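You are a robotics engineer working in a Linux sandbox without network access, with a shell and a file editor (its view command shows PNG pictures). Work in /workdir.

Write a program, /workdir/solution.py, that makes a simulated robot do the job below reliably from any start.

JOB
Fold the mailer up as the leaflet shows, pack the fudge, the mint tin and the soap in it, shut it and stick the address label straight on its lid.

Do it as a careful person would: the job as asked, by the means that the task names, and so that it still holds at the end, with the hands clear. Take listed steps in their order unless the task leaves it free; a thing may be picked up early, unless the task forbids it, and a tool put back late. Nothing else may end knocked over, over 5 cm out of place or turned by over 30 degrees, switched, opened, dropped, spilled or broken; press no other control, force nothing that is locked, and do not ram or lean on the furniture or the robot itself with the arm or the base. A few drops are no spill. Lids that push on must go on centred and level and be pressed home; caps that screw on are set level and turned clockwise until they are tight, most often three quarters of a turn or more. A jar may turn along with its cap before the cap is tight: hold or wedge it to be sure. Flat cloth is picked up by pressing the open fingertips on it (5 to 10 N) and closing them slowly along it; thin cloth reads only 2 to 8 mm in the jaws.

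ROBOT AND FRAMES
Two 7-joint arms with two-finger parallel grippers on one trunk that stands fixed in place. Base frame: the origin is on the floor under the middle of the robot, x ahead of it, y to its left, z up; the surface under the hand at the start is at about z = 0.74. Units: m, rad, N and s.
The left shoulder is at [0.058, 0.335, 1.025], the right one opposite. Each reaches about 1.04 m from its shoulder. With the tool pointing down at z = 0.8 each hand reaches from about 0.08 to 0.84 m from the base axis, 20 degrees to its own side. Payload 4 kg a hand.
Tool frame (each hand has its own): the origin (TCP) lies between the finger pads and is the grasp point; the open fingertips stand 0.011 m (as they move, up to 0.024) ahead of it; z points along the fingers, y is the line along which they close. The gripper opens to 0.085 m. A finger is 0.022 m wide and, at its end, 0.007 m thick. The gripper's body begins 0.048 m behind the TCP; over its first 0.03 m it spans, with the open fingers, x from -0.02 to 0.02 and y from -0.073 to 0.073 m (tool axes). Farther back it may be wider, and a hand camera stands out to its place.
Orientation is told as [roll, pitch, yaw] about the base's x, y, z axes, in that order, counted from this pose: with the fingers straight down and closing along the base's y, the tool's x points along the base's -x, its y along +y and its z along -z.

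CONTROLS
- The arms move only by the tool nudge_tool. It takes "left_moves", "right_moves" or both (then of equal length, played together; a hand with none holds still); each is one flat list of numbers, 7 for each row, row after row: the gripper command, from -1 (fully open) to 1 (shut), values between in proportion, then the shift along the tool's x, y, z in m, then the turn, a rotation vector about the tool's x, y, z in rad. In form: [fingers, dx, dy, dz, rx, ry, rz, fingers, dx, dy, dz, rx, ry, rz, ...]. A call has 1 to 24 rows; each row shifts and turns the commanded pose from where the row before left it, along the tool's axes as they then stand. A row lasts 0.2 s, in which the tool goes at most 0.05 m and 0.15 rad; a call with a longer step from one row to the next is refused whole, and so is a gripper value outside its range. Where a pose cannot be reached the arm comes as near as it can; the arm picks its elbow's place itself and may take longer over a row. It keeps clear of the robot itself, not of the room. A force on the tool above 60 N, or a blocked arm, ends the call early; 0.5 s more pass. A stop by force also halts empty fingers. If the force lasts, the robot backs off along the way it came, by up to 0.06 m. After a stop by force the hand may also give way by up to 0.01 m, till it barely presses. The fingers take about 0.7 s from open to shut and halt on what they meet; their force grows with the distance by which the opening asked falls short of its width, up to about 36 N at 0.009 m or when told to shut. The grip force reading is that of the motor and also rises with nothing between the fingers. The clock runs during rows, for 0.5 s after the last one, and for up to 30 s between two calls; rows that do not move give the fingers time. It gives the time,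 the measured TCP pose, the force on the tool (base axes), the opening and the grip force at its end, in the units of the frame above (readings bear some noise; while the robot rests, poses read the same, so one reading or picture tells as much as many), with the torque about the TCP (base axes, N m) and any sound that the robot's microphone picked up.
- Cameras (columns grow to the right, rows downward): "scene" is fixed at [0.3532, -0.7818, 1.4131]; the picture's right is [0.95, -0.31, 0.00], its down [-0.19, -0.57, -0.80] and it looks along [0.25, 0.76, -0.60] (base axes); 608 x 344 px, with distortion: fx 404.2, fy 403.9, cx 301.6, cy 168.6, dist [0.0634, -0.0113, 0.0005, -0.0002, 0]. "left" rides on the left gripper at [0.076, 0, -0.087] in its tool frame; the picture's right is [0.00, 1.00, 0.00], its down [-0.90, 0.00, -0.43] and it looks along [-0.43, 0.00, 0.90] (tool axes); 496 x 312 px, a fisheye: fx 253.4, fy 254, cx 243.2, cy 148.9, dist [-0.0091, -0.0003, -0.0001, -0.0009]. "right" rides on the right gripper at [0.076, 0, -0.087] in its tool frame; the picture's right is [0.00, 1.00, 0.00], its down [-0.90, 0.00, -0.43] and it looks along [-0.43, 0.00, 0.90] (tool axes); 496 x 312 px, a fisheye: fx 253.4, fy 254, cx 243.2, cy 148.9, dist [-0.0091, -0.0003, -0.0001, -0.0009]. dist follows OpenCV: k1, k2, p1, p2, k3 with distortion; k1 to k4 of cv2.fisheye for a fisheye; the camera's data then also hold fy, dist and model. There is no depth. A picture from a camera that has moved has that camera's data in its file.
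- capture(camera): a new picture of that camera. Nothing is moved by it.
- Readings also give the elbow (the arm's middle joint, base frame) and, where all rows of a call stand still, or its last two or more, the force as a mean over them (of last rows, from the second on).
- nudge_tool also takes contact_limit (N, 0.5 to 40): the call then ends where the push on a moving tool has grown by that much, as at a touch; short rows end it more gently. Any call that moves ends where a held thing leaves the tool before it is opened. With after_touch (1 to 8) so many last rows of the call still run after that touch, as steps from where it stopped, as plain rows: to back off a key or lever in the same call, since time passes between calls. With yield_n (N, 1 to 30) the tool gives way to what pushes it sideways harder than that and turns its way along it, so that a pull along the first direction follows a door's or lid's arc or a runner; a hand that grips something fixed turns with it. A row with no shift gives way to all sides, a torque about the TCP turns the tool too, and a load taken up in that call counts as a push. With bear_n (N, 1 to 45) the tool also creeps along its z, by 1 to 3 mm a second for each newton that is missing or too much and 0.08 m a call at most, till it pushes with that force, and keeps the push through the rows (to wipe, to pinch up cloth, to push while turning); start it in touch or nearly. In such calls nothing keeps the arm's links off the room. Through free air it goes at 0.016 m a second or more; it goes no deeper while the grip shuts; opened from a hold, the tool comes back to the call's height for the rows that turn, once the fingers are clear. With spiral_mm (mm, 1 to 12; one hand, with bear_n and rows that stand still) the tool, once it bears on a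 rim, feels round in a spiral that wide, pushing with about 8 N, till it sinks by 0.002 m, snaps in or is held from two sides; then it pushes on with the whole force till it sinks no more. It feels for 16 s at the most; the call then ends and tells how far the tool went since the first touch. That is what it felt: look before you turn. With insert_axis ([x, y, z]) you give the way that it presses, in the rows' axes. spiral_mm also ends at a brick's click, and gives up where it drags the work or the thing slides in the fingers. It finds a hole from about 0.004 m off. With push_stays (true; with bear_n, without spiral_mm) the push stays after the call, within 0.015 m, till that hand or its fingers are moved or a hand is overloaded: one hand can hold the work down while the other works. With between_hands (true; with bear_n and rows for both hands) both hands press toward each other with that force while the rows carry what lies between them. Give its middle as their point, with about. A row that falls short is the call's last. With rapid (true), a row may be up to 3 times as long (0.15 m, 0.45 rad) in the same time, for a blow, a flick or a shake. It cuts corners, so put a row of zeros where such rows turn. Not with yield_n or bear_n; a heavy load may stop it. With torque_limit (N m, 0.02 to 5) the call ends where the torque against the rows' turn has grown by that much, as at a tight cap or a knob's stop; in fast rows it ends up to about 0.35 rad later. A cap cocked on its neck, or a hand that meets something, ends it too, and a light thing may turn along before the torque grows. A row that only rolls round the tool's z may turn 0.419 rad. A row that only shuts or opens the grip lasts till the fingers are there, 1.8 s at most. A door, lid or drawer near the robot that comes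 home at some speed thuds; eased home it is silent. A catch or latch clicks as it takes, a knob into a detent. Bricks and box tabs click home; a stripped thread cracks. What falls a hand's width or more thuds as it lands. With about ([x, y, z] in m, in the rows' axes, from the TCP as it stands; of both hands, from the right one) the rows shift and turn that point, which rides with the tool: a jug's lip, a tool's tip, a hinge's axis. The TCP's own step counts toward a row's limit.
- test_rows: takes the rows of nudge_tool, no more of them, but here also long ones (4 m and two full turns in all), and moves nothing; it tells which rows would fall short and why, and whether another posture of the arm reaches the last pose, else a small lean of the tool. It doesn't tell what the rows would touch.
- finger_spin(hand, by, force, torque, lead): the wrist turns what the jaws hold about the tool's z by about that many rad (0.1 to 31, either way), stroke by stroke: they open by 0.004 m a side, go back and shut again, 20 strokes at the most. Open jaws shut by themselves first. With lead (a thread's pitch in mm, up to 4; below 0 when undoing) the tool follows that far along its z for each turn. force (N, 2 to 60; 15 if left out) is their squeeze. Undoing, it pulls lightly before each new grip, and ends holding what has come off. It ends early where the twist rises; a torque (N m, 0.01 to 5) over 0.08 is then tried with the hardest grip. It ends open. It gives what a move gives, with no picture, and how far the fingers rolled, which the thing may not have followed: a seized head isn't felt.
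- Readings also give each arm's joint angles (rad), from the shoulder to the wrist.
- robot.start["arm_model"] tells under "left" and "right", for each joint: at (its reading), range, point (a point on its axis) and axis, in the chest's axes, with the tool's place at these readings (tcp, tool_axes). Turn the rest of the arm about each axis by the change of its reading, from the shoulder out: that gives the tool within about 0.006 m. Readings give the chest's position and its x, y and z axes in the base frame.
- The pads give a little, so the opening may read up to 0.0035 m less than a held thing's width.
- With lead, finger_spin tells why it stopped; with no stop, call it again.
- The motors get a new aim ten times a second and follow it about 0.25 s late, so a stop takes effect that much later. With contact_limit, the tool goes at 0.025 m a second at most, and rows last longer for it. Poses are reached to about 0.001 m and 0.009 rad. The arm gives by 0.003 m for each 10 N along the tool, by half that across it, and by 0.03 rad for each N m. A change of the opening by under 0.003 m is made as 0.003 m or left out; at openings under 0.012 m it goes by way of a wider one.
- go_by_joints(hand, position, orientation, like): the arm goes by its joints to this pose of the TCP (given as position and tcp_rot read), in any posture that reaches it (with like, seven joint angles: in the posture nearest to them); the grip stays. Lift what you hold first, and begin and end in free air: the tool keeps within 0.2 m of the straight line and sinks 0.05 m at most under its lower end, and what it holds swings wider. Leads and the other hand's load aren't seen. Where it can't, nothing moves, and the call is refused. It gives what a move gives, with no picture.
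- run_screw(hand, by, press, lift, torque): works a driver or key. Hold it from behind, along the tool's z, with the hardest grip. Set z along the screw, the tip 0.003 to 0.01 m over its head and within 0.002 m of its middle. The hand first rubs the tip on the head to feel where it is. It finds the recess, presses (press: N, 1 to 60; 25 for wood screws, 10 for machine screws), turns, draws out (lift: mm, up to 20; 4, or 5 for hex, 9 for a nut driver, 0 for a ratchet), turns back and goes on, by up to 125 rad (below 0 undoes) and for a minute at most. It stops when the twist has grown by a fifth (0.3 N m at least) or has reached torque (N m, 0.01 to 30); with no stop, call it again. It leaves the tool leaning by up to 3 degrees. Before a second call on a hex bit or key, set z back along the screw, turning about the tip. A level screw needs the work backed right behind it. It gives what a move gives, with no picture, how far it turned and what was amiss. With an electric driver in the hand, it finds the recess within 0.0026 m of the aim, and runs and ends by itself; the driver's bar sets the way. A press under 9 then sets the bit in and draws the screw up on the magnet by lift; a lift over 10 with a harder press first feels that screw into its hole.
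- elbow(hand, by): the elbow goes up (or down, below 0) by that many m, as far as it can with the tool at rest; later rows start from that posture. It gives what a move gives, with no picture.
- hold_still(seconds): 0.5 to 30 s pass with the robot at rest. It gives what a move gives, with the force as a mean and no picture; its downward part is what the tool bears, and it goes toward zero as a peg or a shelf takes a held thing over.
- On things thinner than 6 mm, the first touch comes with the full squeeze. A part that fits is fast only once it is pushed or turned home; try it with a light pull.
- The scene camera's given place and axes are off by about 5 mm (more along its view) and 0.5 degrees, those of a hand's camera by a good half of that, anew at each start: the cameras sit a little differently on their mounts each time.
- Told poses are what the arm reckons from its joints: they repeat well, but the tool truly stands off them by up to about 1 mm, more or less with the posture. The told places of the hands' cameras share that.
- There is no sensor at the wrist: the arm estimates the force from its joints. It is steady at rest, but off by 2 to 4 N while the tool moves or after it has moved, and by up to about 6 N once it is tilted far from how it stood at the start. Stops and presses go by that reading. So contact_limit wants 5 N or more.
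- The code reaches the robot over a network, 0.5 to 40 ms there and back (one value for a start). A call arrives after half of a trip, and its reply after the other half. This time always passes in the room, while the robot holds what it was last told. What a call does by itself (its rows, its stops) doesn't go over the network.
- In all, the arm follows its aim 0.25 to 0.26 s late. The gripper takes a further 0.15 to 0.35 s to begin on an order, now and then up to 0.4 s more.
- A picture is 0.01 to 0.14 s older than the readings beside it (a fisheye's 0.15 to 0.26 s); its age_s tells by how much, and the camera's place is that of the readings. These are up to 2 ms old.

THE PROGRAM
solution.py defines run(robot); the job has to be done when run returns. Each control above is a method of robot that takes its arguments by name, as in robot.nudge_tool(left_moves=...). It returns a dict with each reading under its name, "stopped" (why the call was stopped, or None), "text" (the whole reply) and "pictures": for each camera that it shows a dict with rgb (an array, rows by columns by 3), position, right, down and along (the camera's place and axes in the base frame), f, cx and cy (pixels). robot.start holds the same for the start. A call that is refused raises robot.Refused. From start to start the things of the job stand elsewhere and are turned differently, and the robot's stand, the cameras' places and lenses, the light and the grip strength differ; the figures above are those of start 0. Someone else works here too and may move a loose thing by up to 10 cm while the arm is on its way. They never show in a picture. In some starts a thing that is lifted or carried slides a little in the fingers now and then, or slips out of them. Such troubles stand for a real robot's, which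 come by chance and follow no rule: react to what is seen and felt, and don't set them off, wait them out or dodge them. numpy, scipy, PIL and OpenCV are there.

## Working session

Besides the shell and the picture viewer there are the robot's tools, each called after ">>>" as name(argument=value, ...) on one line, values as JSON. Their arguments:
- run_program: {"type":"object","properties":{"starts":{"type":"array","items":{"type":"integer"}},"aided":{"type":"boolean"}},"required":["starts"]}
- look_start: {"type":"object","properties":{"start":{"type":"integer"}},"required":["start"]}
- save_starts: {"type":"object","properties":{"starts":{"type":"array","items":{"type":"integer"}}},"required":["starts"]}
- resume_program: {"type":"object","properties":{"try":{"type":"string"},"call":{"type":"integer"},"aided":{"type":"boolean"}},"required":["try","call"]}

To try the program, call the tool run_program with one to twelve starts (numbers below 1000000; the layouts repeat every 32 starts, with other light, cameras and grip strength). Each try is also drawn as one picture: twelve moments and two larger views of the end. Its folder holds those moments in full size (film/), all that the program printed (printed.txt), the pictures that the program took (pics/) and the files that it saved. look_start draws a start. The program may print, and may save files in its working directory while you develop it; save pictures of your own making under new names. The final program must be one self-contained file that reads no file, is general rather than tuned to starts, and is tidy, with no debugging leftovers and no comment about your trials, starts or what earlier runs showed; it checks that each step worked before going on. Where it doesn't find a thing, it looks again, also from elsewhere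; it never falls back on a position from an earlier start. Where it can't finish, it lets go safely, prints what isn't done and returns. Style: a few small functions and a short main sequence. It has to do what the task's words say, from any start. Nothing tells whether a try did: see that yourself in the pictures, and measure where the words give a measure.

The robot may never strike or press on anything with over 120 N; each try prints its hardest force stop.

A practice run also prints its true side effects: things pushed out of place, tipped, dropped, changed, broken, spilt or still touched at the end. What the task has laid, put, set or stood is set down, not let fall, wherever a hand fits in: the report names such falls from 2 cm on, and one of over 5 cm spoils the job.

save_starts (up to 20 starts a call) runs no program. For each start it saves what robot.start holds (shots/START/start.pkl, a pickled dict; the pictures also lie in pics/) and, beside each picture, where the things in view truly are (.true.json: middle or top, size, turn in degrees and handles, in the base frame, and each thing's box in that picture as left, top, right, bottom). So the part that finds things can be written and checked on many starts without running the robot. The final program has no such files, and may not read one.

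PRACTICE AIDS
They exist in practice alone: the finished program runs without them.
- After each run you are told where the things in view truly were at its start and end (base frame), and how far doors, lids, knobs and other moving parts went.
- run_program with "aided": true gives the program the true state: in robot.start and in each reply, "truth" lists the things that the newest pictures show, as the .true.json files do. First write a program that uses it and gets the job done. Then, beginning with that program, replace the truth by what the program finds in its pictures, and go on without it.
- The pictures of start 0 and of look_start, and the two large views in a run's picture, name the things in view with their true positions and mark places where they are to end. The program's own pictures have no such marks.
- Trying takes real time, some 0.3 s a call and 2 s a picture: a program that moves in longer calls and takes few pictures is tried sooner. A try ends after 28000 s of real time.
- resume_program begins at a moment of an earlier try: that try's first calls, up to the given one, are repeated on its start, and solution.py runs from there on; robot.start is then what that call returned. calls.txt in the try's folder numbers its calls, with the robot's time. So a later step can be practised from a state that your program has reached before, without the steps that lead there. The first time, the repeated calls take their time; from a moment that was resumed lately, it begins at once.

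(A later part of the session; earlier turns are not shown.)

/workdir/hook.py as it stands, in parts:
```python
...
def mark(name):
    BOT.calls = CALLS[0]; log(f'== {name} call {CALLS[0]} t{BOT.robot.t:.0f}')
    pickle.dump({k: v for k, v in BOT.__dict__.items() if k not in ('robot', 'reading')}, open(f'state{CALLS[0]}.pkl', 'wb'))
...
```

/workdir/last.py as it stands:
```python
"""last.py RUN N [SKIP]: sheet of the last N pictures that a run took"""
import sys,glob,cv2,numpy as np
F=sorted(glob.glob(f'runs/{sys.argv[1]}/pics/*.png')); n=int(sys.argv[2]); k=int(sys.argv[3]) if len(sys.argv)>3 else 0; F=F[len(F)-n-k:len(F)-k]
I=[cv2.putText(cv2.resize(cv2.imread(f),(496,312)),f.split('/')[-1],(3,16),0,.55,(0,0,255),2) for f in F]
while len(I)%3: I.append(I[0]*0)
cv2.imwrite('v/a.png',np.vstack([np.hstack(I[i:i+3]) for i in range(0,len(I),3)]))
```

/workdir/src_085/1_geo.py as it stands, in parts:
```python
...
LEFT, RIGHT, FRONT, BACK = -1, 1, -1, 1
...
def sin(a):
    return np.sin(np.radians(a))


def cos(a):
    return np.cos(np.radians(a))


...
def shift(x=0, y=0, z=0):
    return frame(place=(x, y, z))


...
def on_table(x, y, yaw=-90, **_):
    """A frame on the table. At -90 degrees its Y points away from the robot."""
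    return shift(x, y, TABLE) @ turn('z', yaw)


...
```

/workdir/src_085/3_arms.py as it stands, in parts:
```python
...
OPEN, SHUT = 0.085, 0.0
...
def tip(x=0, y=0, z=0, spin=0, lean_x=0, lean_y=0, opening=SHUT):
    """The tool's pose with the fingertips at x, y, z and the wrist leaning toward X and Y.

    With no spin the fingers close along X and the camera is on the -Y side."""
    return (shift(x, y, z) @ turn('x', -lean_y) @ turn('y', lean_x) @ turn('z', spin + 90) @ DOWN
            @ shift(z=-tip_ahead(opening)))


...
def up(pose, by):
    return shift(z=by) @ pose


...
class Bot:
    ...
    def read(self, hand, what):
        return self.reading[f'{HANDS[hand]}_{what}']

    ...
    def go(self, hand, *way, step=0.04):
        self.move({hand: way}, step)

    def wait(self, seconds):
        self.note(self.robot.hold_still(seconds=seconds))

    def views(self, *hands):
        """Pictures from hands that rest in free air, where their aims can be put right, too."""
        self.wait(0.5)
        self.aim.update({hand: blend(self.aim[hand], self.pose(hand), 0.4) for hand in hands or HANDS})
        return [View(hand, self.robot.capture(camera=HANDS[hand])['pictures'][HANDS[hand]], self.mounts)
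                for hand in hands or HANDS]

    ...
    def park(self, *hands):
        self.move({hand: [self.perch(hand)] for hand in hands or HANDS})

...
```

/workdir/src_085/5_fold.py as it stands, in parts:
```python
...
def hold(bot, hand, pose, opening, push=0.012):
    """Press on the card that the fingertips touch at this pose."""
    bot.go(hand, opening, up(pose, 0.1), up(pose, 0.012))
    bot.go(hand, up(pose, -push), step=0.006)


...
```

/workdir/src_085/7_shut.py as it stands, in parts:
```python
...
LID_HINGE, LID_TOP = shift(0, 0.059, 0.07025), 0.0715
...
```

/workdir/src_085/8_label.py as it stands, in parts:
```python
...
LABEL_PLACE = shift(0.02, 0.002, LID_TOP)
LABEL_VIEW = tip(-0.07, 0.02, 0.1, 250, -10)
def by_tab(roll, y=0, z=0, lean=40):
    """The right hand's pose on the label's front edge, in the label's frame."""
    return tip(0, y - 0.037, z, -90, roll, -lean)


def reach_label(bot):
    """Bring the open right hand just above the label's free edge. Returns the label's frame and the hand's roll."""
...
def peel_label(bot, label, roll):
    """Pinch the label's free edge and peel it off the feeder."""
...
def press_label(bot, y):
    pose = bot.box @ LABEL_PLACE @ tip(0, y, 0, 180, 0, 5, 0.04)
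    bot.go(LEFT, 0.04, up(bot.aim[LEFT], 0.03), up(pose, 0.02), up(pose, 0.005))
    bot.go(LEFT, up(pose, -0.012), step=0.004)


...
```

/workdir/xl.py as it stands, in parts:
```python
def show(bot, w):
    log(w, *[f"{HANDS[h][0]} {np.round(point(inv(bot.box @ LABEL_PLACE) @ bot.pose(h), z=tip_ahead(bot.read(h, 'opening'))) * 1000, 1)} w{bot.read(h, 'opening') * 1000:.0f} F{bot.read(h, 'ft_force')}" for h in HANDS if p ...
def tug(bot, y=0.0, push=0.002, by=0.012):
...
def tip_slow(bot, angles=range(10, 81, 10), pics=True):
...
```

View /workdir/runs/084_start313/film.png

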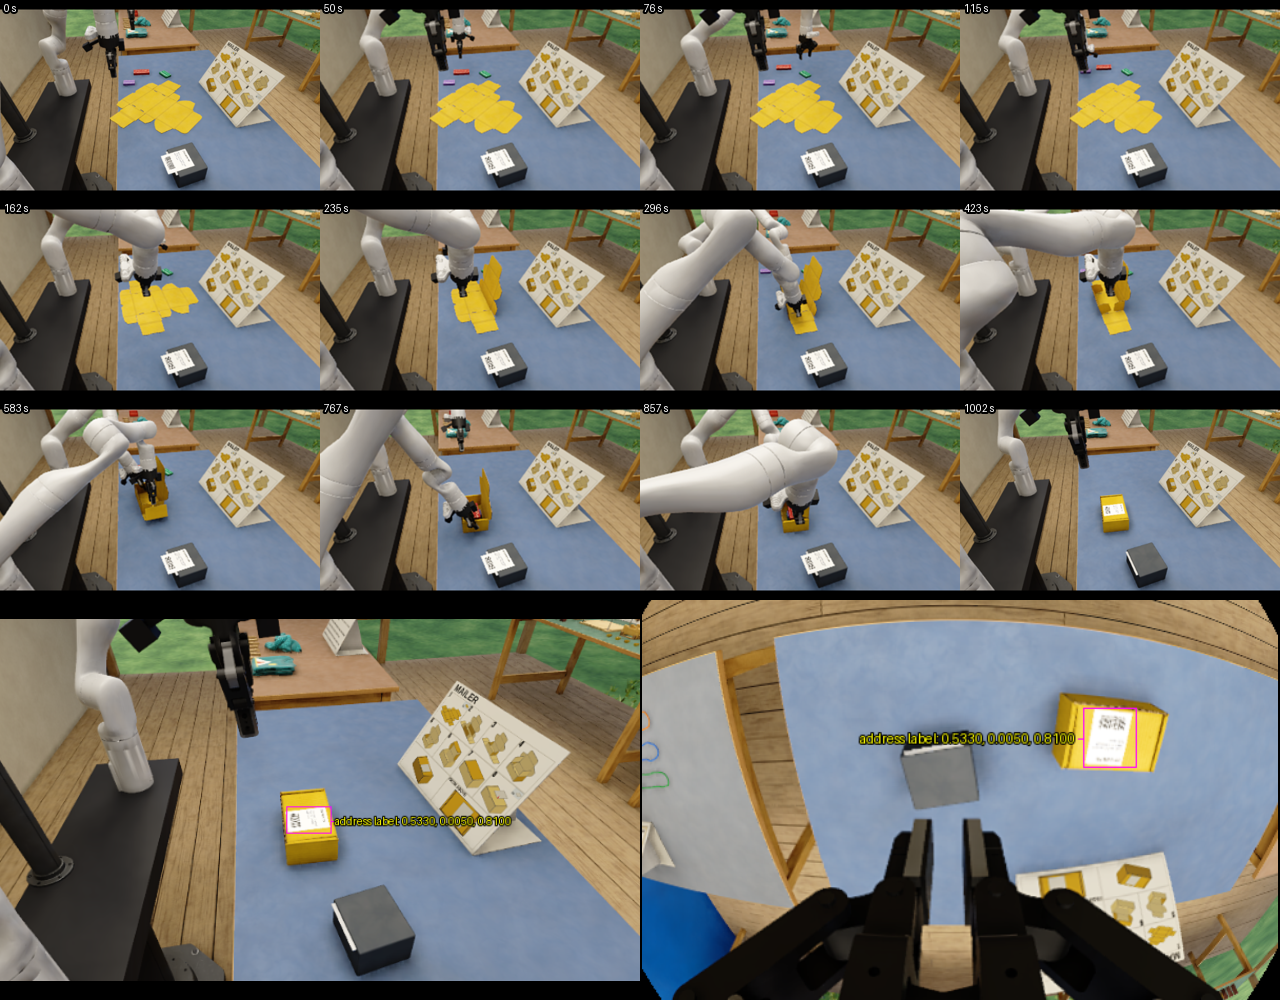

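```bash
cd /workdir && cat > x1.py <<'E'
def STEPS():
    def one(bot):
        for p in (tip(0.0, -0.17, 0.17, 180, 0, -50), tip(0.06, -0.12, 0.10, 180, 0, -55)):
            bot.go(LEFT, OPEN, on_table(0.55, 0.15) @ tip(0, 0, 0.25, 180, 0, -20), on_table(0.96, 0.106, -84) @ p); bot.views(LEFT)
        bot.go(LEFT, on_table(0.55, 0.15) @ tip(0, 0, 0.25, 180, 0, -20)); bot.park(LEFT)
        label, roll = reach_label(bot)
        peel_label(bot, label, roll)
        bot.roll = roll
        aim = bot.box @ LABEL_PLACE
        bot.go(RIGHT, aim @ by_tab(roll, 0.05, 0.14), step=0.025); show(bot, 'hanging')
        mark('hanging')
        bot.go(LEFT, OPEN, bot.box @ tip(-0.06, 0.04, 0.14, 90, -60)); bot.views(LEFT)
        bot.go(LEFT, OPEN, bot.box @ tip(-0.07, -0.02, 0.14, 90, -55, -25)); bot.views(LEFT)
        bot.go(LEFT, OPEN, bot.box @ tip(-0.08, 0.03, 0.15, 0, -80)); bot.views(LEFT)
        bot.views(RIGHT)
    return [one]
def withdraw(bot): pass
E
./mk2 resume=084_start313:516 xl.py x1.py
```

```text
1348 lines
```

>>> resume_program(try="084_start313", call=516, aided=true)

```text
start 313: the program ran to its end; ended at 980 s after 39 calls; force stops 0; side effects: post label is still touched; picture: runs/097_start313/film.png
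truly, at the start (base frame, m): mailer middle [0.53, 0.167, 0.741], turned -140.0 degrees; fudge middle [0.514, 0.49, 0.748], turned -5.0 degrees; mailer inside top [0.532, 0.164, 0.743], turned -140.0 degrees; mint tin middle [0.672, 0.433, 0.748], turned -62.0 degrees; soap middle [0.423, 0.365, 0.748], turned -6.0 degrees; address label middle [0.577, -0.295, 0.816], turned -80.0 degrees; mailer right inner wall middle [0.37, 0.033, 0.741], turned to 0.0 degrees (shut 90.0, open 0.0); mailer right wall top middle [0.399, 0.057, 0.741], turned to -0.0 degrees (shut 90.0, open 0.0); mailer right outer wall middle [0.428, 0.081, 0.741], turned to -0.0 degrees (shut 90.0, open 0.0); mailer right back ear middle [0.496, 0.018, 0.741], turned to 0.0 degrees (shut 90.0, open 0.0); mailer right front ear middle [0.377, 0.159, 0.741], turned to -0.0 degrees (shut 90.0, open 0.0); mailer right lid wing middle [0.563, -0.048, 0.741], turned to 0.0 degrees (shut 90.0, open 0.0); mailer back wall middle [0.59, 0.095, 0.741], turned to -0.0 degrees (shut 90.0, open 0.0); mailer left front ear middle [0.563, 0.315, 0.741], turned to -0.0 degrees (shut 90.0, open 0.0); mailer front wall middle [0.469, 0.238, 0.741], turned to 0.0 degrees (shut 90.0, open 0.0); mailer lid middle [0.649, 0.025, 0.741], turned to -0.0 degrees (shut 90.0, open 0.0)
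truly, at the end (base frame, m): address label middle [0.569, 0.004, 0.919], turned -91.0 degrees; mailer left wall top middle [0.536, 0.119, 0.811], turned to 85.5 degrees (shut 90.0, open 0.0); mailer left lid wing middle [0.537, 0.111, 0.782], turned to 89.2 degrees (shut 90.0, open 0.0); mailer left inner wall middle [0.536, 0.115, 0.777], turned to 93.9 degrees (shut 90.0, open 0.0); mailer left outer wall middle [0.536, 0.123, 0.776], turned to 89.6 degrees (shut 90.0, open 0.0); mailer left front ear middle [0.503, 0.12, 0.775], turned to 89.5 degrees (shut 90.0, open 0.0); mailer lid middle [0.535, 0.024, 0.808], turned to 91.2 degrees (shut 90.0, open 0.0); mailer back wall middle [0.593, 0.023, 0.776], turned to 91.1 degrees (shut 90.0, open 0.0); mailer right wall top middle [0.533, -0.071, 0.81], turned to 90.7 degrees (shut 90.0, open 0.0); mailer tuck flap middle [0.478, 0.025, 0.775], turned to 88.4 degrees (shut 90.0, open 0.0); mailer front wall middle [0.475, 0.025, 0.776], turned to 89.3 degrees (shut 90.0, open 0.0); mailer right inner wall middle [0.533, -0.067, 0.776], turned to 88.7 degrees (shut 90.0, open 0.0); mailer right outer wall middle [0.533, -0.074, 0.776], turned to 89.6 degrees (shut 90.0, open 0.0); label feeder middle [0.61, -0.289, 0.777], turned -80.0 degrees; mailer leaflet middle [0.989, 0.106, 0.873], turned -84.0 degrees
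truly, parts that move: mailer right inner wall turns from 90 (shut) to 0 (open) degrees: 0 at the start, 0 to 154.6 on the way, 88.7 at the end; mailer right wall top turns from 90 (shut) to 0 (open) degrees: -0 at the start, -0 to 94 on the way, 90.7 at the end; mailer right outer wall turns from 90 (shut) to 0 (open) degrees: -0 at the start, -0 to 90.5 on the way, 89.6 at the end; mailer right back ear turns from 90 (shut) to 0 (open) degrees: 0 at the start, -5.5 to 151.4 on the way, 89.5 at the end; mailer right front ear turns from 90 (shut) to 0 (open) degrees: -0 at the start, -6.2 to 157.8 on the way, 89.5 at the end; mailer right lid wing turns from 90 (shut) to 0 (open) degrees: 0 at the start, 0 to 156.6 on the way, 91.9 at the end; mailer back wall turns from 90 (shut) to 0 (open) degrees: -0 at the start, -0 to 143.7 on the way, 91.1 at the end; mailer left front ear turns from 90 (shut) to 0 (open) degrees: -0 at the start, -18.3 to 157.1 on the way, 89.5 at the end
```

```bash
cd /workdir && cat runs/097_start313/log.txt | cut -c1-230; python3 last.py 097_start313 12
```

```text
   label {x:0.577 y:-0.2953 yaw:-79.68 agreement:0.9846} {name:address label centre:[0.577, -0.295, 0.816] size:[0.076, 0.1, 0.0] yaw:-80 tilt:0 foot_top_z:[0.815, 0.816]}
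   label off {x:0.5772 y:-0.2943 z:-2.776e-17 yaw:-79.7 agreement:0.8043} [ 577.  -295.3  815.8] -0.02148 [[0.577, -0.295, 0.816], -80.0, 0]
   label off {x:0.6173 y:-0.3241 z:-2.776e-17 yaw:-69.02 agreement:0.06522} [ 577.  -295.3  815.8] 10.59 [[0.59, -0.293, 0.895], -80.0, 68]
hanging [([0.569, 0.004, 0.919], -91.0, 67, [0.873, 0.966])]
== hanging call 544 t968
== one call 555 t980
== end call 555 t980
real 69.42
```

View /workdir/v/a.png

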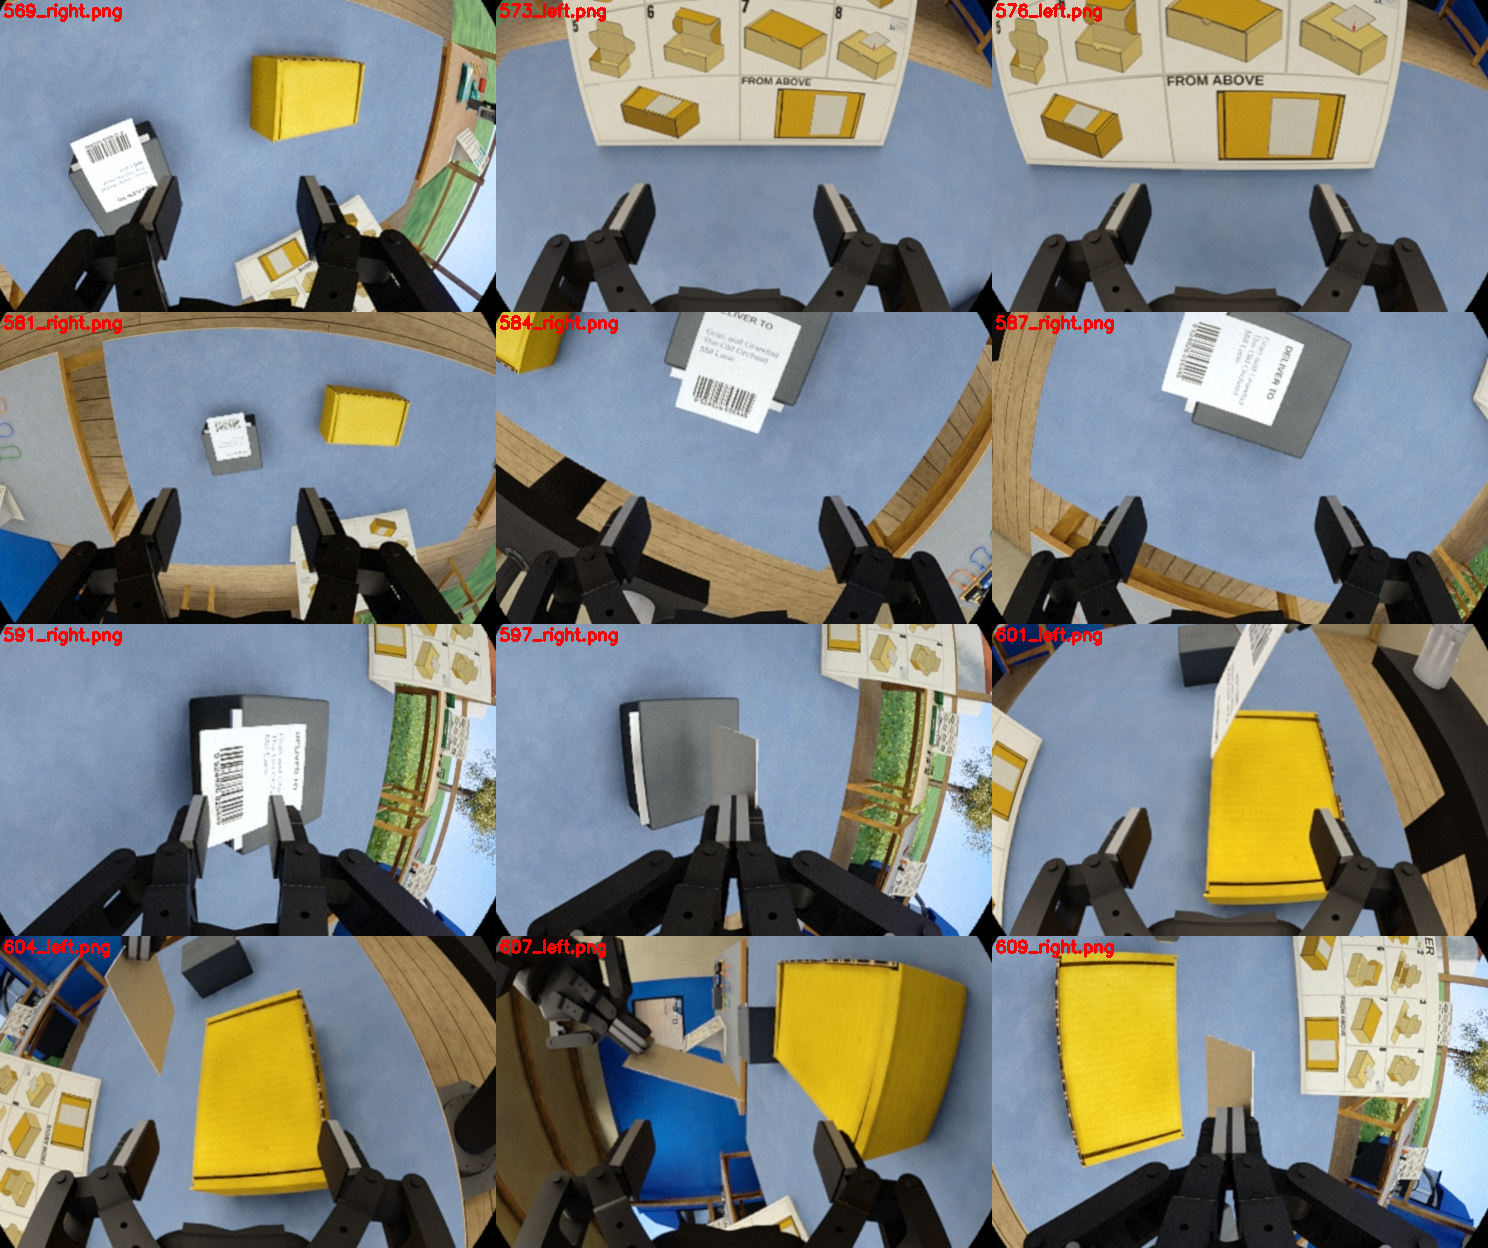

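```bash
cd /workdir; cat > x1.py <<'E'
def STEPS():
    def one(bot):
        roll = bot.roll; aim = bot.box @ LABEL_PLACE
        W = lambda a, y=0: aim @ by_tab(roll, 0.087 * (1 - cos(a)) + y, 0.087 * sin(a), np.interp(a, [35, 65], [50, 40]))
        bot.go(RIGHT, up(W(65), 0.02), step=0.02); show(bot, 'above')
        for a in (65, 50, 35, 20, 7):
            bot.go(RIGHT, W(a), step=0.01); show(bot, a)
        def pull(w):
            bot.go(RIGHT, W(7, -0.004), step=0.002); show(bot, w + ' pulled')
            bot.go(RIGHT, W(7), step=0.002); show(bot, w + ' back')
        pull('laid')
        bot.go(LEFT, OPEN, aim @ LABEL_VIEW); bot.views(LEFT)
        for y in (0.02, 0.0, 0.038):
            press_label(bot, y); show(bot, 'pressed'); bot.wait(2); show(bot, 'pressed')
            bot.go(LEFT, up(bot.aim[LEFT], 0.05)); show(bot, 'lifted'); bot.views(LEFT)
            pull('pressed')
    return [one]
def withdraw(bot): pass
E
./mk2 resume=097_start313:544 xl.py x1.py
```

```text
1349 lines
```

>>> resume_program(try="097_start313", call=544, aided=true)

```text
start 313: the program ran to its end; ended at 995 s after 16 calls; force stops 0; side effects: post label is still touched; picture: runs/098_start313/film.png
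truly, at the start (base frame, m): mailer middle [0.53, 0.167, 0.741], turned -140.0 degrees; fudge middle [0.514, 0.49, 0.748], turned -5.0 degrees; mailer inside top [0.532, 0.164, 0.743], turned -140.0 degrees; mint tin middle [0.672, 0.433, 0.748], turned -62.0 degrees; soap middle [0.423, 0.365, 0.748], turned -6.0 degrees; address label middle [0.577, -0.295, 0.816], turned -80.0 degrees; mailer right inner wall middle [0.37, 0.033, 0.741], turned to 0.0 degrees (shut 90.0, open 0.0); mailer right wall top middle [0.399, 0.057, 0.741], turned to -0.0 degrees (shut 90.0, open 0.0); mailer right outer wall middle [0.428, 0.081, 0.741], turned to -0.0 degrees (shut 90.0, open 0.0); mailer right back ear middle [0.496, 0.018, 0.741], turned to 0.0 degrees (shut 90.0, open 0.0); mailer right front ear middle [0.377, 0.159, 0.741], turned to -0.0 degrees (shut 90.0, open 0.0); mailer right lid wing middle [0.563, -0.048, 0.741], turned to 0.0 degrees (shut 90.0, open 0.0); mailer back wall middle [0.59, 0.095, 0.741], turned to -0.0 degrees (shut 90.0, open 0.0); mailer left front ear middle [0.563, 0.315, 0.741], turned to -0.0 degrees (shut 90.0, open 0.0); mailer front wall middle [0.469, 0.238, 0.741], turned to 0.0 degrees (shut 90.0, open 0.0); mailer lid middle [0.649, 0.025, 0.741], turned to -0.0 degrees (shut 90.0, open 0.0)
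truly, at the end (base frame, m): address label middle [0.531, 0.004, 0.81], turned -91.0 degrees; mailer front wall middle [0.476, 0.025, 0.776], turned to 89.3 degrees (shut 90.0, open 0.0); mailer lid middle [0.536, 0.023, 0.808], turned to 91.5 degrees (shut 90.0, open 0.0); mailer tuck flap middle [0.479, 0.025, 0.775], turned to 88.1 degrees (shut 90.0, open 0.0); mailer right wall top middle [0.533, -0.072, 0.81], turned to 90.6 degrees (shut 90.0, open 0.0); mailer back wall middle [0.594, 0.022, 0.776], turned to 90.8 degrees (shut 90.0, open 0.0); mailer right inner wall middle [0.533, -0.068, 0.776], turned to 88.8 degrees (shut 90.0, open 0.0); mailer right outer wall middle [0.533, -0.075, 0.776], turned to 89.6 degrees (shut 90.0, open 0.0); mailer left wall top middle [0.538, 0.118, 0.811], turned to 85.5 degrees (shut 90.0, open 0.0); mailer left lid wing middle [0.539, 0.111, 0.782], turned to 89.2 degrees (shut 90.0, open 0.0); mailer left front ear middle [0.505, 0.119, 0.775], turned to 89.5 degrees (shut 90.0, open 0.0); mailer left inner wall middle [0.538, 0.115, 0.777], turned to 93.9 degrees (shut 90.0, open 0.0); mailer left outer wall middle [0.538, 0.122, 0.776], turned to 89.6 degrees (shut 90.0, open 0.0); label feeder middle [0.61, -0.289, 0.777], turned -80.0 degrees; mailer leaflet middle [0.989, 0.106, 0.873], turned -84.0 degrees
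truly, parts that move: mailer right inner wall turns from 90 (shut) to 0 (open) degrees: 0 at the start, 0 to 88.8 on the way, 88.8 at the end; mailer right wall top turns from 90 (shut) to 0 (open) degrees: -0 at the start, -0 to 90.7 on the way, 90.6 at the end; mailer right outer wall turns from 90 (shut) to 0 (open) degrees: -0 at the start, -0 to 89.6 on the way, 89.6 at the end; mailer right back ear turns from 90 (shut) to 0 (open) degrees: 0 at the start, 0 to 0 on the way, 0 at the end; mailer right front ear turns from 90 (shut) to 0 (open) degrees: -0 at the start, -0 to -0 on the way, -0 at the end; mailer right lid wing turns from 90 (shut) to 0 (open) degrees: 0 at the start, 0 to 91.9 on the way, 91.9 at the end; mailer back wall turns from 90 (shut) to 0 (open) degrees: -0 at the start, -0 to 91.1 on the way, 90.8 at the end; mailer left front ear turns from 90 (shut) to 0 (open) degrees: -0 at the start, -0 to 89.5 on the way, 89.5 at the end
Stopped: stopped in row 2 (left hand): the held thing left the tool; the commanded pose is now the measured one. Not done: one
```

```bash
cd /workdir && cat runs/098_start313/log.txt | cut -c1-230; python3 last.py 098_start313 3
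```

```text
above [([0.569, 0.004, 0.877], -91.0, 68, [0.831, 0.924])]
65 [([0.571, 0.004, 0.859], -91.0, 59, [0.816, 0.902])]
50 r [ 0.3 -6.1 66.3] w0 F[1.7, 0.9, 0.7] [([0.554, 0.004, 0.849], -91.0, 53, [0.809, 0.889])]
35 r [  0.2 -20.9  49.7] w0 F[2.8, -0.3, 1.6] [([0.544, 0.004, 0.837], -91.0, 39, [0.806, 0.869])]
20 r [  0.1 -31.6  29.6] w0 F[1.2, -0.3, 1.6] [([0.536, 0.005, 0.821], -91.0, 24, [0.8, 0.841])]
7 r [ -0.3 -35.2  11.1] w0 F[2.8, 1.9, 2.7] [([0.533, 0.005, 0.81], -91.0, 2, [0.807, 0.812])]
laid pulled r [  0.3 -39.1  10.6] w0 F[4.2, 1.5, 4.3] [([0.529, 0.005, 0.81], -91.0, 2, [0.807, 0.812])]
laid back r [  0.7 -36.2  10.2] w0 F[1.4, 1.4, 2.1] [([0.531, 0.003, 0.81], -91.0, 2, [0.808, 0.812])]
pressed l [ 1.4 21.2  0.2] w38 F[-2.6, 1.4, 20.8] r [  0.4 -36.   10.5] w0 F[2.9, -0.8, 0.8] [([0.531, 0.003, 0.81], -91.0, 2, [0.808, 0.812])]
pressed l [ 1.4 21.2  0.2] w37 F[-2.5, 1.3, 20.7] r [  0.4 -36.   10.5] w0 F[3.0, -1.2, 0.8] [([0.531, 0.003, 0.81], -91.0, 2, [0.808, 0.812])]
   >> 560 one:1276 stopped in row 2 (left hand): the held thing left the tool; the commanded pose is now the measured one
FAILED run:1220 one:1276 go:437 move:432 play:425 stopped in row 2 (left hand): the held thing left the tool; the commanded pose is now the measured one
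== end call 560 t995
real 87.53
```

View /workdir/v/a.png

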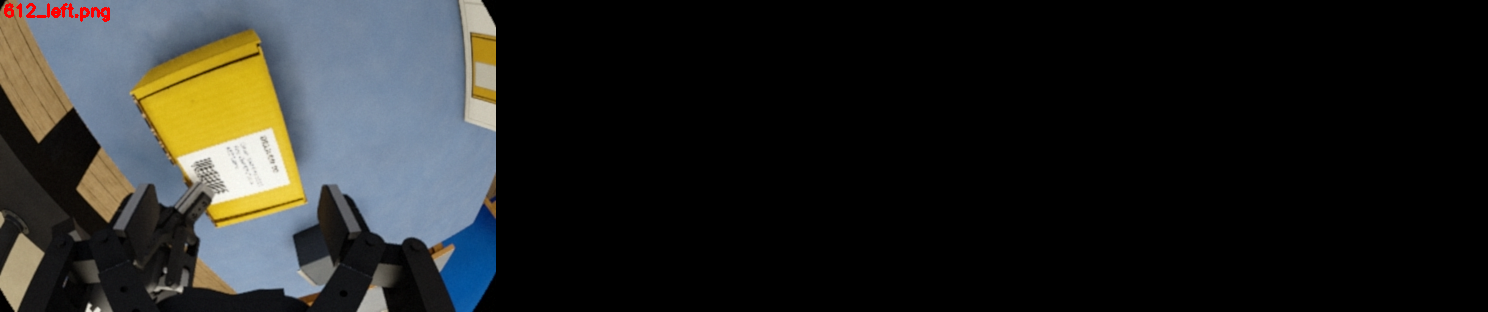

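```bash
cd /workdir && python3 - <<'E'
s=open('xl.py').read()
s=s.replace("if t['name'] == 'address label'])","if t['name'] == 'address label'], [(t['centre'], t['now']) for t in bot.reading.get('truth', []) if t['name'] == 'mailer lid'])",1)
open('xl.py','w').write(s)
E
cat > x1.py <<'E'
def STEPS():
    def one(bot):
        roll = bot.roll; aim = bot.box @ LABEL_PLACE; bot.taken = {}
        W = lambda a, y=0: aim @ by_tab(roll, 0.087 * (1 - cos(a)) + y, 0.087 * sin(a), np.interp(a, [35, 65], [50, 40]))
        bot.go(LEFT, OPEN, aim @ tip(-0.085, 0.0, 0.025, 90, -50))
        bot.go(RIGHT, up(W(65), 0.02), step=0.02); show(bot, 'above')
        for a in (65, 50, 35, 20, 15, 11, 7):
            bot.go(RIGHT, W(a), step=0.01); bot.views(LEFT); show(bot, a)
        def pull(w):
            bot.go(RIGHT, W(7, -0.01), step=0.002); bot.views(LEFT); show(bot, w + ' pulled')
            bot.go(RIGHT, W(7), step=0.002); bot.views(LEFT); show(bot, w + ' back')
        pull('laid')
    return [one]
def withdraw(bot): pass
E
./mk2 resume=097_start313:544 xl.py x1.py
```

```text
1345 lines
```

>>> resume_program(try="097_start313", call=544, aided=true)

```text
start 313: the program ran to its end; ended at 993 s after 29 calls; force stops 0; side effects: post label is still touched; picture: runs/099_start313/film.png
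truly, at the start (base frame, m): mailer middle [0.53, 0.167, 0.741], turned -140.0 degrees; fudge middle [0.514, 0.49, 0.748], turned -5.0 degrees; mailer inside top [0.532, 0.164, 0.743], turned -140.0 degrees; mint tin middle [0.672, 0.433, 0.748], turned -62.0 degrees; soap middle [0.423, 0.365, 0.748], turned -6.0 degrees; address label middle [0.577, -0.295, 0.816], turned -80.0 degrees; mailer right inner wall middle [0.37, 0.033, 0.741], turned to 0.0 degrees (shut 90.0, open 0.0); mailer right wall top middle [0.399, 0.057, 0.741], turned to -0.0 degrees (shut 90.0, open 0.0); mailer right outer wall middle [0.428, 0.081, 0.741], turned to -0.0 degrees (shut 90.0, open 0.0); mailer right back ear middle [0.496, 0.018, 0.741], turned to 0.0 degrees (shut 90.0, open 0.0); mailer right front ear middle [0.377, 0.159, 0.741], turned to -0.0 degrees (shut 90.0, open 0.0); mailer right lid wing middle [0.563, -0.048, 0.741], turned to 0.0 degrees (shut 90.0, open 0.0); mailer back wall middle [0.59, 0.095, 0.741], turned to -0.0 degrees (shut 90.0, open 0.0); mailer left front ear middle [0.563, 0.315, 0.741], turned to -0.0 degrees (shut 90.0, open 0.0); mailer front wall middle [0.469, 0.238, 0.741], turned to 0.0 degrees (shut 90.0, open 0.0); mailer lid middle [0.649, 0.025, 0.741], turned to -0.0 degrees (shut 90.0, open 0.0)
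truly, at the end (base frame, m): address label middle [0.531, 0.003, 0.81], turned -91.0 degrees; mailer left wall top middle [0.534, 0.117, 0.811], turned to 85.5 degrees (shut 90.0, open 0.0); mailer lid middle [0.531, 0.022, 0.808], turned to 91.1 degrees (shut 90.0, open 0.0); mailer front wall middle [0.471, 0.025, 0.776], turned to 89.3 degrees (shut 90.0, open 0.0); mailer tuck flap middle [0.474, 0.024, 0.775], turned to 88.5 degrees (shut 90.0, open 0.0); mailer left lid wing middle [0.535, 0.11, 0.783], turned to 89.2 degrees (shut 90.0, open 0.0); mailer left inner wall middle [0.534, 0.114, 0.777], turned to 93.9 degrees (shut 90.0, open 0.0); mailer left outer wall middle [0.534, 0.121, 0.776], turned to 89.6 degrees (shut 90.0, open 0.0); mailer left front ear middle [0.501, 0.119, 0.775], turned to 89.5 degrees (shut 90.0, open 0.0); mailer right wall top middle [0.527, -0.073, 0.81], turned to 90.6 degrees (shut 90.0, open 0.0); mailer right lid wing middle [0.528, -0.064, 0.783], turned to 91.9 degrees (shut 90.0, open 0.0); mailer right inner wall middle [0.527, -0.069, 0.776], turned to 88.8 degrees (shut 90.0, open 0.0); mailer right outer wall middle [0.527, -0.076, 0.776], turned to 89.6 degrees (shut 90.0, open 0.0); mailer back wall middle [0.589, 0.02, 0.776], turned to 91.0 degrees (shut 90.0, open 0.0); label feeder middle [0.61, -0.289, 0.777], turned -80.0 degrees; mailer leaflet middle [0.989, 0.106, 0.873], turned -84.0 degrees
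truly, parts that move: mailer right inner wall turns from 90 (shut) to 0 (open) degrees: 0 at the start, 0 to 88.8 on the way, 88.8 at the end; mailer right wall top turns from 90 (shut) to 0 (open) degrees: -0 at the start, -0 to 90.7 on the way, 90.6 at the end; mailer right outer wall turns from 90 (shut) to 0 (open) degrees: -0 at the start, -0 to 89.6 on the way, 89.6 at the end; mailer right back ear turns from 90 (shut) to 0 (open) degrees: 0 at the start, 0 to 0 on the way, 0 at the end; mailer right front ear turns from 90 (shut) to 0 (open) degrees: -0 at the start, -0 to -0 on the way, -0 at the end; mailer right lid wing turns from 90 (shut) to 0 (open) degrees: 0 at the start, 0 to 91.9 on the way, 91.9 at the end; mailer back wall turns from 90 (shut) to 0 (open) degrees: -0 at the start, -0 to 91.1 on the way, 91 at the end; mailer left front ear turns from 90 (shut) to 0 (open) degrees: -0 at the start, -0 to 89.5 on the way, 89.5 at the end
```

```bash
cd /workdir && cat runs/099_start313/log.txt | sed 's/ l \[[^]]*\] w85 F\[[^]]*\]//' | cut -c1-230; python3 last.py 099_start313 9
```

```text
above [([0.569, 0.004, 0.878], -91.0, 68, [0.831, 0.924])] [([0.535, 0.024, 0.808], 91.2)]
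65 [([0.57, 0.004, 0.859], -91.0, 62, [0.814, 0.903])] [([0.535, 0.024, 0.808], 91.2)]
50 r [-0.2 -6.1 66.3] w0 F[1.9, -0.8, 0.4] [([0.555, 0.004, 0.849], -91.0, 53, [0.809, 0.889])] [([0.535, 0.024, 0.808], 91.2)]
35 r [ -0.1 -21.   49.2] w0 F[1.0, 1.7, 1.5] [([0.544, 0.005, 0.836], -91.0, 38, [0.805, 0.868])] [([0.535, 0.024, 0.808], 91.1)]
20 r [ -0.1 -31.9  29.3] w0 F[0.8, 0.7, 0.6] [([0.536, 0.005, 0.82], -91.0, 24, [0.8, 0.841])] [([0.535, 0.024, 0.808], 91.1)]
15 r [  0.7 -33.4  21.8] w0 F[1.3, 0.1, 1.5] [([0.535, 0.004, 0.815], -91.0, 15, [0.802, 0.829])] [([0.535, 0.024, 0.808], 91.1)]
11 r [  0.2 -34.7  16. ] w0 F[2.7, -0.4, 2.2] [([0.534, 0.005, 0.812], -90.0, 5, [0.807, 0.817])] [([0.535, 0.024, 0.808], 91.1)]
7 r [ -0.2 -35.7  11.2] w0 F[1.6, 1.7, 4.9] [([0.533, 0.005, 0.81], -90.0, 2, [0.807, 0.813])] [([0.535, 0.024, 0.808], 91.2)]
laid pulled r [  0.1 -45.5  10.6] w0 F[2.8, 0.7, 3.8] [([0.523, 0.004, 0.81], -91.0, 2, [0.807, 0.812])] [([0.529, 0.023, 0.808], 91.2)]
laid back r [  0.4 -36.1  10.2] w0 F[-0.5, -0.4, 0.4] [([0.531, 0.003, 0.81], -91.0, 2, [0.808, 0.812])] [([0.531, 0.022, 0.808], 91.1)]
== one call 573 t992
== end call 573 t992
real 72.84
```

View /workdir/v/a.png

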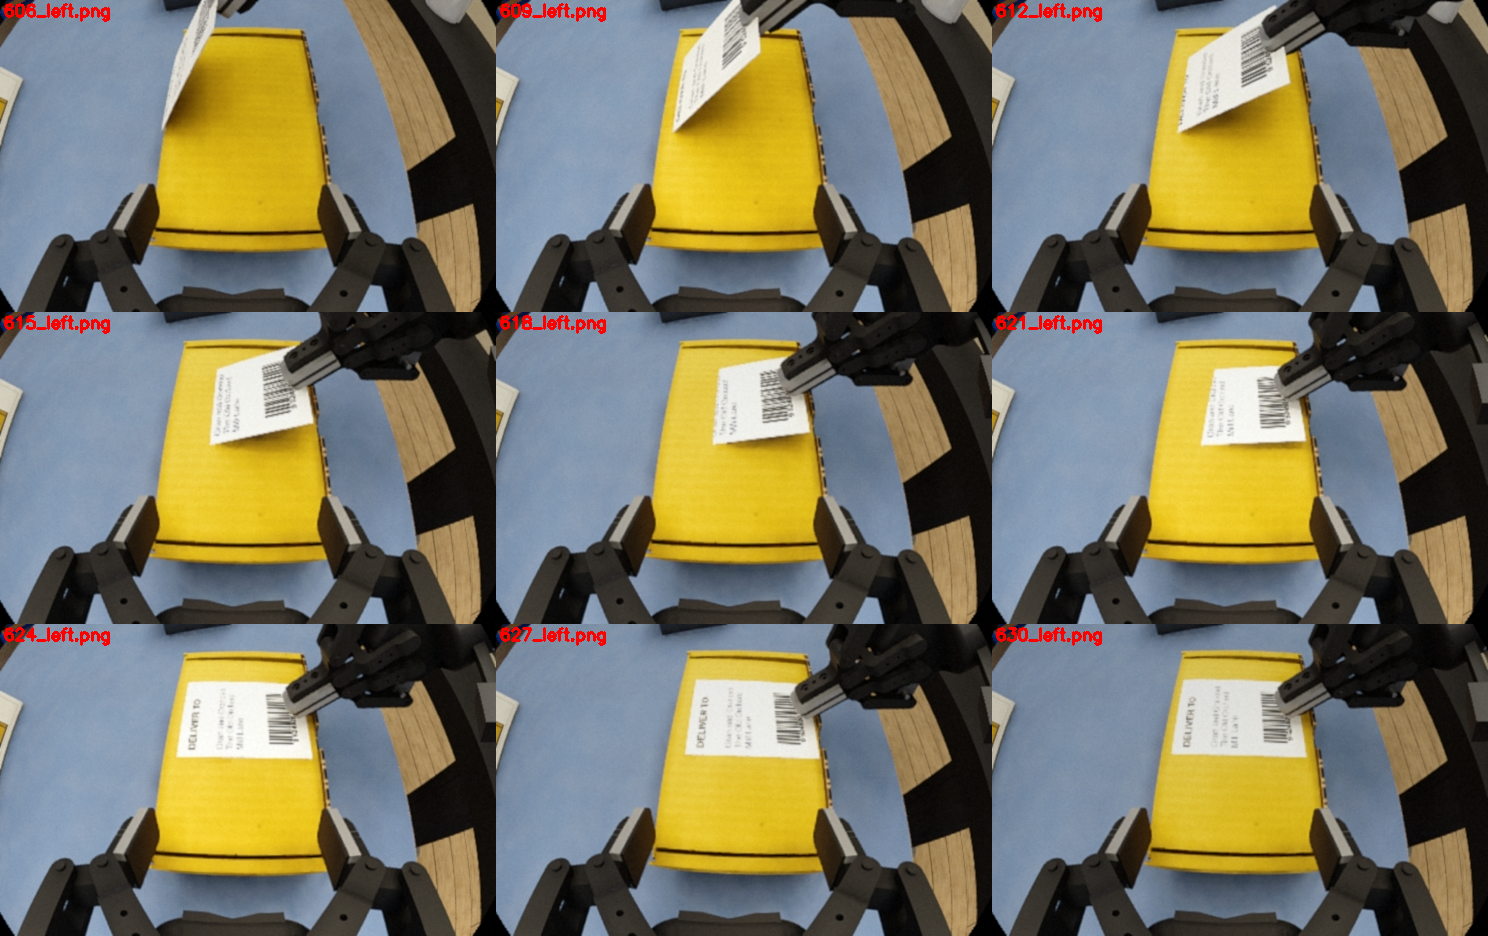

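```bash
cd /workdir && cat > x1.py <<'E'
def STEPS():
    def one(bot):
        P = lambda x, y, z, lx=20: bot.box @ LABEL_PLACE @ tip(x, y, z, 0, lx, opening=0.04) @ shift(y=0.02)
        hold(bot, LEFT, bot.box @ tip(-0.07, 0, LID_TOP, 0, -25, 0, 0), SHUT, 0.015)
        bot.go(RIGHT, 0.04, P(0, 0, 0.1), P(0, 0, 0.01))
        for z in (0.002, 0, -0.002, -0.004, -0.01):
            bot.go(RIGHT, P(0, 0, z), step=0.003); bot.wait(2); show(bot, f'press {z}')
        bot.go(RIGHT, P(0, 0, -0.004))
        for x, y in ((0, 0.04), (-0.025, 0.04), (-0.025, -0.04), (0.02, -0.04), (0.02, 0.04), (0, 0)):
            bot.go(RIGHT, P(x, y, -0.004), step=0.006); show(bot, f'{x} {y}')
        bot.go(RIGHT, P(0, 0, 0.1))
        tip_slow(bot, [20, 35, 50], False)
    return [one]
def withdraw(bot): pass
E
./mk2 resume=084_start313:562 xl.py x1.py
```

```text
1345 lines
```

>>> resume_program(try="084_start313", call=562, aided=true)

```text
start 313: the program ran to its end; ended at 1063 s after 33 calls; force stops 0; side effects: none; picture: runs/100_start313/film.png
truly, at the start (base frame, m): mailer middle [0.53, 0.167, 0.741], turned -140.0 degrees; fudge middle [0.514, 0.49, 0.748], turned -5.0 degrees; mailer inside top [0.532, 0.164, 0.743], turned -140.0 degrees; mint tin middle [0.672, 0.433, 0.748], turned -62.0 degrees; soap middle [0.423, 0.365, 0.748], turned -6.0 degrees; address label middle [0.577, -0.295, 0.816], turned -80.0 degrees; mailer right inner wall middle [0.37, 0.033, 0.741], turned to 0.0 degrees (shut 90.0, open 0.0); mailer right wall top middle [0.399, 0.057, 0.741], turned to -0.0 degrees (shut 90.0, open 0.0); mailer right outer wall middle [0.428, 0.081, 0.741], turned to -0.0 degrees (shut 90.0, open 0.0); mailer right back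 ear middle [0.496, 0.018, 0.741], turned to 0.0 degrees (shut 90.0, open 0.0); mailer right front ear middle [0.377, 0.159, 0.741], turned to -0.0 degrees (shut 90.0, open 0.0); mailer right lid wing middle [0.563, -0.048, 0.741], turned to 0.0 degrees (shut 90.0, open 0.0); mailer back wall middle [0.59, 0.095, 0.741], turned to -0.0 degrees (shut 90.0, open 0.0); mailer left front ear middle [0.563, 0.315, 0.741], turned to -0.0 degrees (shut 90.0, open 0.0); mailer front wall middle [0.469, 0.238, 0.741], turned to 0.0 degrees (shut 90.0, open 0.0); mailer lid middle [0.649, 0.025, 0.741], turned to -0.0 degrees (shut 90.0, open 0.0)
truly, at the end (base frame, m): address label middle [0.528, 0.006, 0.81], turned -94.0 degrees; mailer right wall top middle [0.525, -0.071, 0.81], turned to 90.5 degrees (shut 90.0, open 0.0); mailer left wall top middle [0.538, 0.119, 0.811], turned to 85.3 degrees (shut 90.0, open 0.0); mailer right outer wall middle [0.525, -0.074, 0.776], turned to 89.6 degrees (shut 90.0, open 0.0); mailer left outer wall middle [0.539, 0.122, 0.776], turned to 89.6 degrees (shut 90.0, open 0.0); mailer right inner wall middle [0.525, -0.067, 0.776], turned to 89.0 degrees (shut 90.0, open 0.0); mailer right lid wing middle [0.527, -0.062, 0.783], turned to 91.9 degrees (shut 90.0, open 0.0); mailer left lid wing middle [0.539, 0.111, 0.783], turned to 89.2 degrees (shut 90.0, open 0.0); mailer left inner wall middle [0.538, 0.115, 0.777], turned to 94.1 degrees (shut 90.0, open 0.0); label feeder middle [0.61, -0.289, 0.777], turned -80.0 degrees; mailer lid middle [0.532, 0.024, 0.808], turned to 91.1 degrees (shut 90.0, open 0.0); mailer tuck flap middle [0.475, 0.028, 0.775], turned to 88.5 degrees (shut 90.0, open 0.0); mailer front wall middle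 [0.472, 0.028, 0.776], turned to 89.3 degrees (shut 90.0, open 0.0)
truly, parts that move: mailer right inner wall turns from 90 (shut) to 0 (open) degrees: 0 at the start, 0 to 89 on the way, 89 at the end; mailer right wall top turns from 90 (shut) to 0 (open) degrees: -0 at the start, -0 to 90.6 on the way, 90.5 at the end; mailer right outer wall turns from 90 (shut) to 0 (open) degrees: -0 at the start, -0 to 90.4 on the way, 89.6 at the end; mailer right back ear turns from 90 (shut) to 0 (open) degrees: 0 at the start, 0 to 0 on the way, 0 at the end; mailer right front ear turns from 90 (shut) to 0 (open) degrees: -0 at the start, -0 to -0 on the way, -0 at the end; mailer right lid wing turns from 90 (shut) to 0 (open) degrees: 0 at the start, 0 to 91.9 on the way, 91.9 at the end; mailer back wall turns from 90 (shut) to 0 (open) degrees: -0 at the start, -0 to -0 on the way, -0 at the end; mailer left front ear turns from 90 (shut) to 0 (open) degrees: -0 at the start, -0 to -0 on the way, -0 at the end
```

```bash
cd /workdir && cat runs/100_start313/log.txt | sed 's/ l \[[^]]*\] w[0-9]* F\[[^]]*\]//' | cut -c1-200
```

```text
press 0.002 r [-18.8   1.2   8.2] w40 F[0.7, 0.2, 2.7] [([0.532, 0.004, 0.81], -91.0, 2, [0.808, 0.812])] [([0.535, 0.024, 0.808], 91.5)]
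press 0 r [-18.9   0.7   7.2] w40 F[0.6, 0.0, 4.5] [([0.532, 0.004, 0.81], -91.0, 2, [0.808, 0.812])] [([0.536, 0.024, 0.808], 91.5)]
press -0.002 r [-18.6   0.7   6.3] w40 F[0.3, -1.1, 7.1] [([0.532, 0.004, 0.81], -91.0, 2, [0.808, 0.812])] [([0.536, 0.024, 0.808], 91.5)]
press -0.004 r [-18.    0.8   5.8] w40 F[-1.0, -2.7, 9.6] [([0.532, 0.004, 0.81], -91.0, 2, [0.807, 0.812])] [([0.536, 0.024, 0.808], 91.5)]
press -0.01 r [-16.5   2.1  -1.6] w42 F[0.1, -2.9, 5.9] [([0.532, 0.005, 0.81], -91.0, 2, [0.808, 0.812])] [([0.536, 0.024, 0.808], 91.5)]
0 0.04 r [-18.6  40.5   3.2] w41 F[-3.1, 0.0, 3.8] [([0.533, 0.005, 0.81], -91.0, 3, [0.807, 0.813])] [([0.536, 0.024, 0.808], 91.5)]
-0.025 0.04 r [-41.2  43.    6.7] w41 F[0.4, -3.4, 8.5] [([0.533, 0.005, 0.811], -92.0, 4, [0.806, 0.815])] [([0.536, 0.024, 0.808], 91.5)]
-0.025 -0.04 r [-45.5 -43.    2.4] w41 F[-1.8, 3.2, 0.5] [([0.528, 0.007, 0.81], -96.0, 2, [0.808, 0.812])] [([0.532, 0.025, 0.808], 91.5)]
0.02 -0.04 r [  1.3 -39.3   2.4] w40 F[0.0, 2.0, 2.1] [([0.528, 0.007, 0.81], -96.0, 2, [0.808, 0.812])] [([0.532, 0.025, 0.808], 91.5)]
0.02 0.04 r [ 1.9 40.9  3. ] w41 F[-2.6, -0.4, 5.3] [([0.528, 0.007, 0.81], -96.0, 3, [0.807, 0.813])] [([0.532, 0.025, 0.808], 91.5)]
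0 0 r [-18.    2.4   3.3] w41 F[2.6, 0.3, 6.2] [([0.527, 0.007, 0.81], -96.0, 2, [0.807, 0.812])] [([0.532, 0.025, 0.808], 91.5)]
20 [('address label', [0.558, 0.006, 0.83], 17, [0.814, 0.846]), ('mailer lid', [0.561, 0.024, 0.827], None, None)]
35 [('address label', [0.582, 0.005, 0.836], 32, [0.808, 0.864]), ('mailer lid', [0.585, 0.023, 0.833], None, None)]
50 [('address label', [0.607, 0.005, 0.837], 47, [0.799, 0.876]), ('mailer lid', [0.608, 0.023, 0.833], None, None)]
let go r [179.2  -1.4  67.6] w50 F[1.6, 0.3, 1.4] [([0.528, 0.006, 0.81], -94.0, 2, [0.808, 0.812])] [([0.532, 0.024, 0.808], 91.1)]
== one call 595 t1063
== end call 595 t1063
real 130.7
```

```bash
cd /workdir; cat > x1.py <<'E'
def STEPS():
    def one(bot):
        P = lambda x, y, z, lx=20: bot.box @ LABEL_PLACE @ tip(x, y, z, 0, lx, opening=0.04) @ shift(y=0.02)
        bot.go(RIGHT, 0.04, P(0, 0, 0.1), P(0, 0, 0.01))
        bot.go(RIGHT, P(0, 0, -0.004), step=0.003); bot.wait(1); show(bot, f'press')
        bot.go(RIGHT, P(0, 0, 0.1))
        tip_slow(bot, [20, 35, 50], False)
    return [one]
def withdraw(bot): pass
E
./mk2 resume=084_start313:562 xl.py x1.py
```

```text
1340 lines
```

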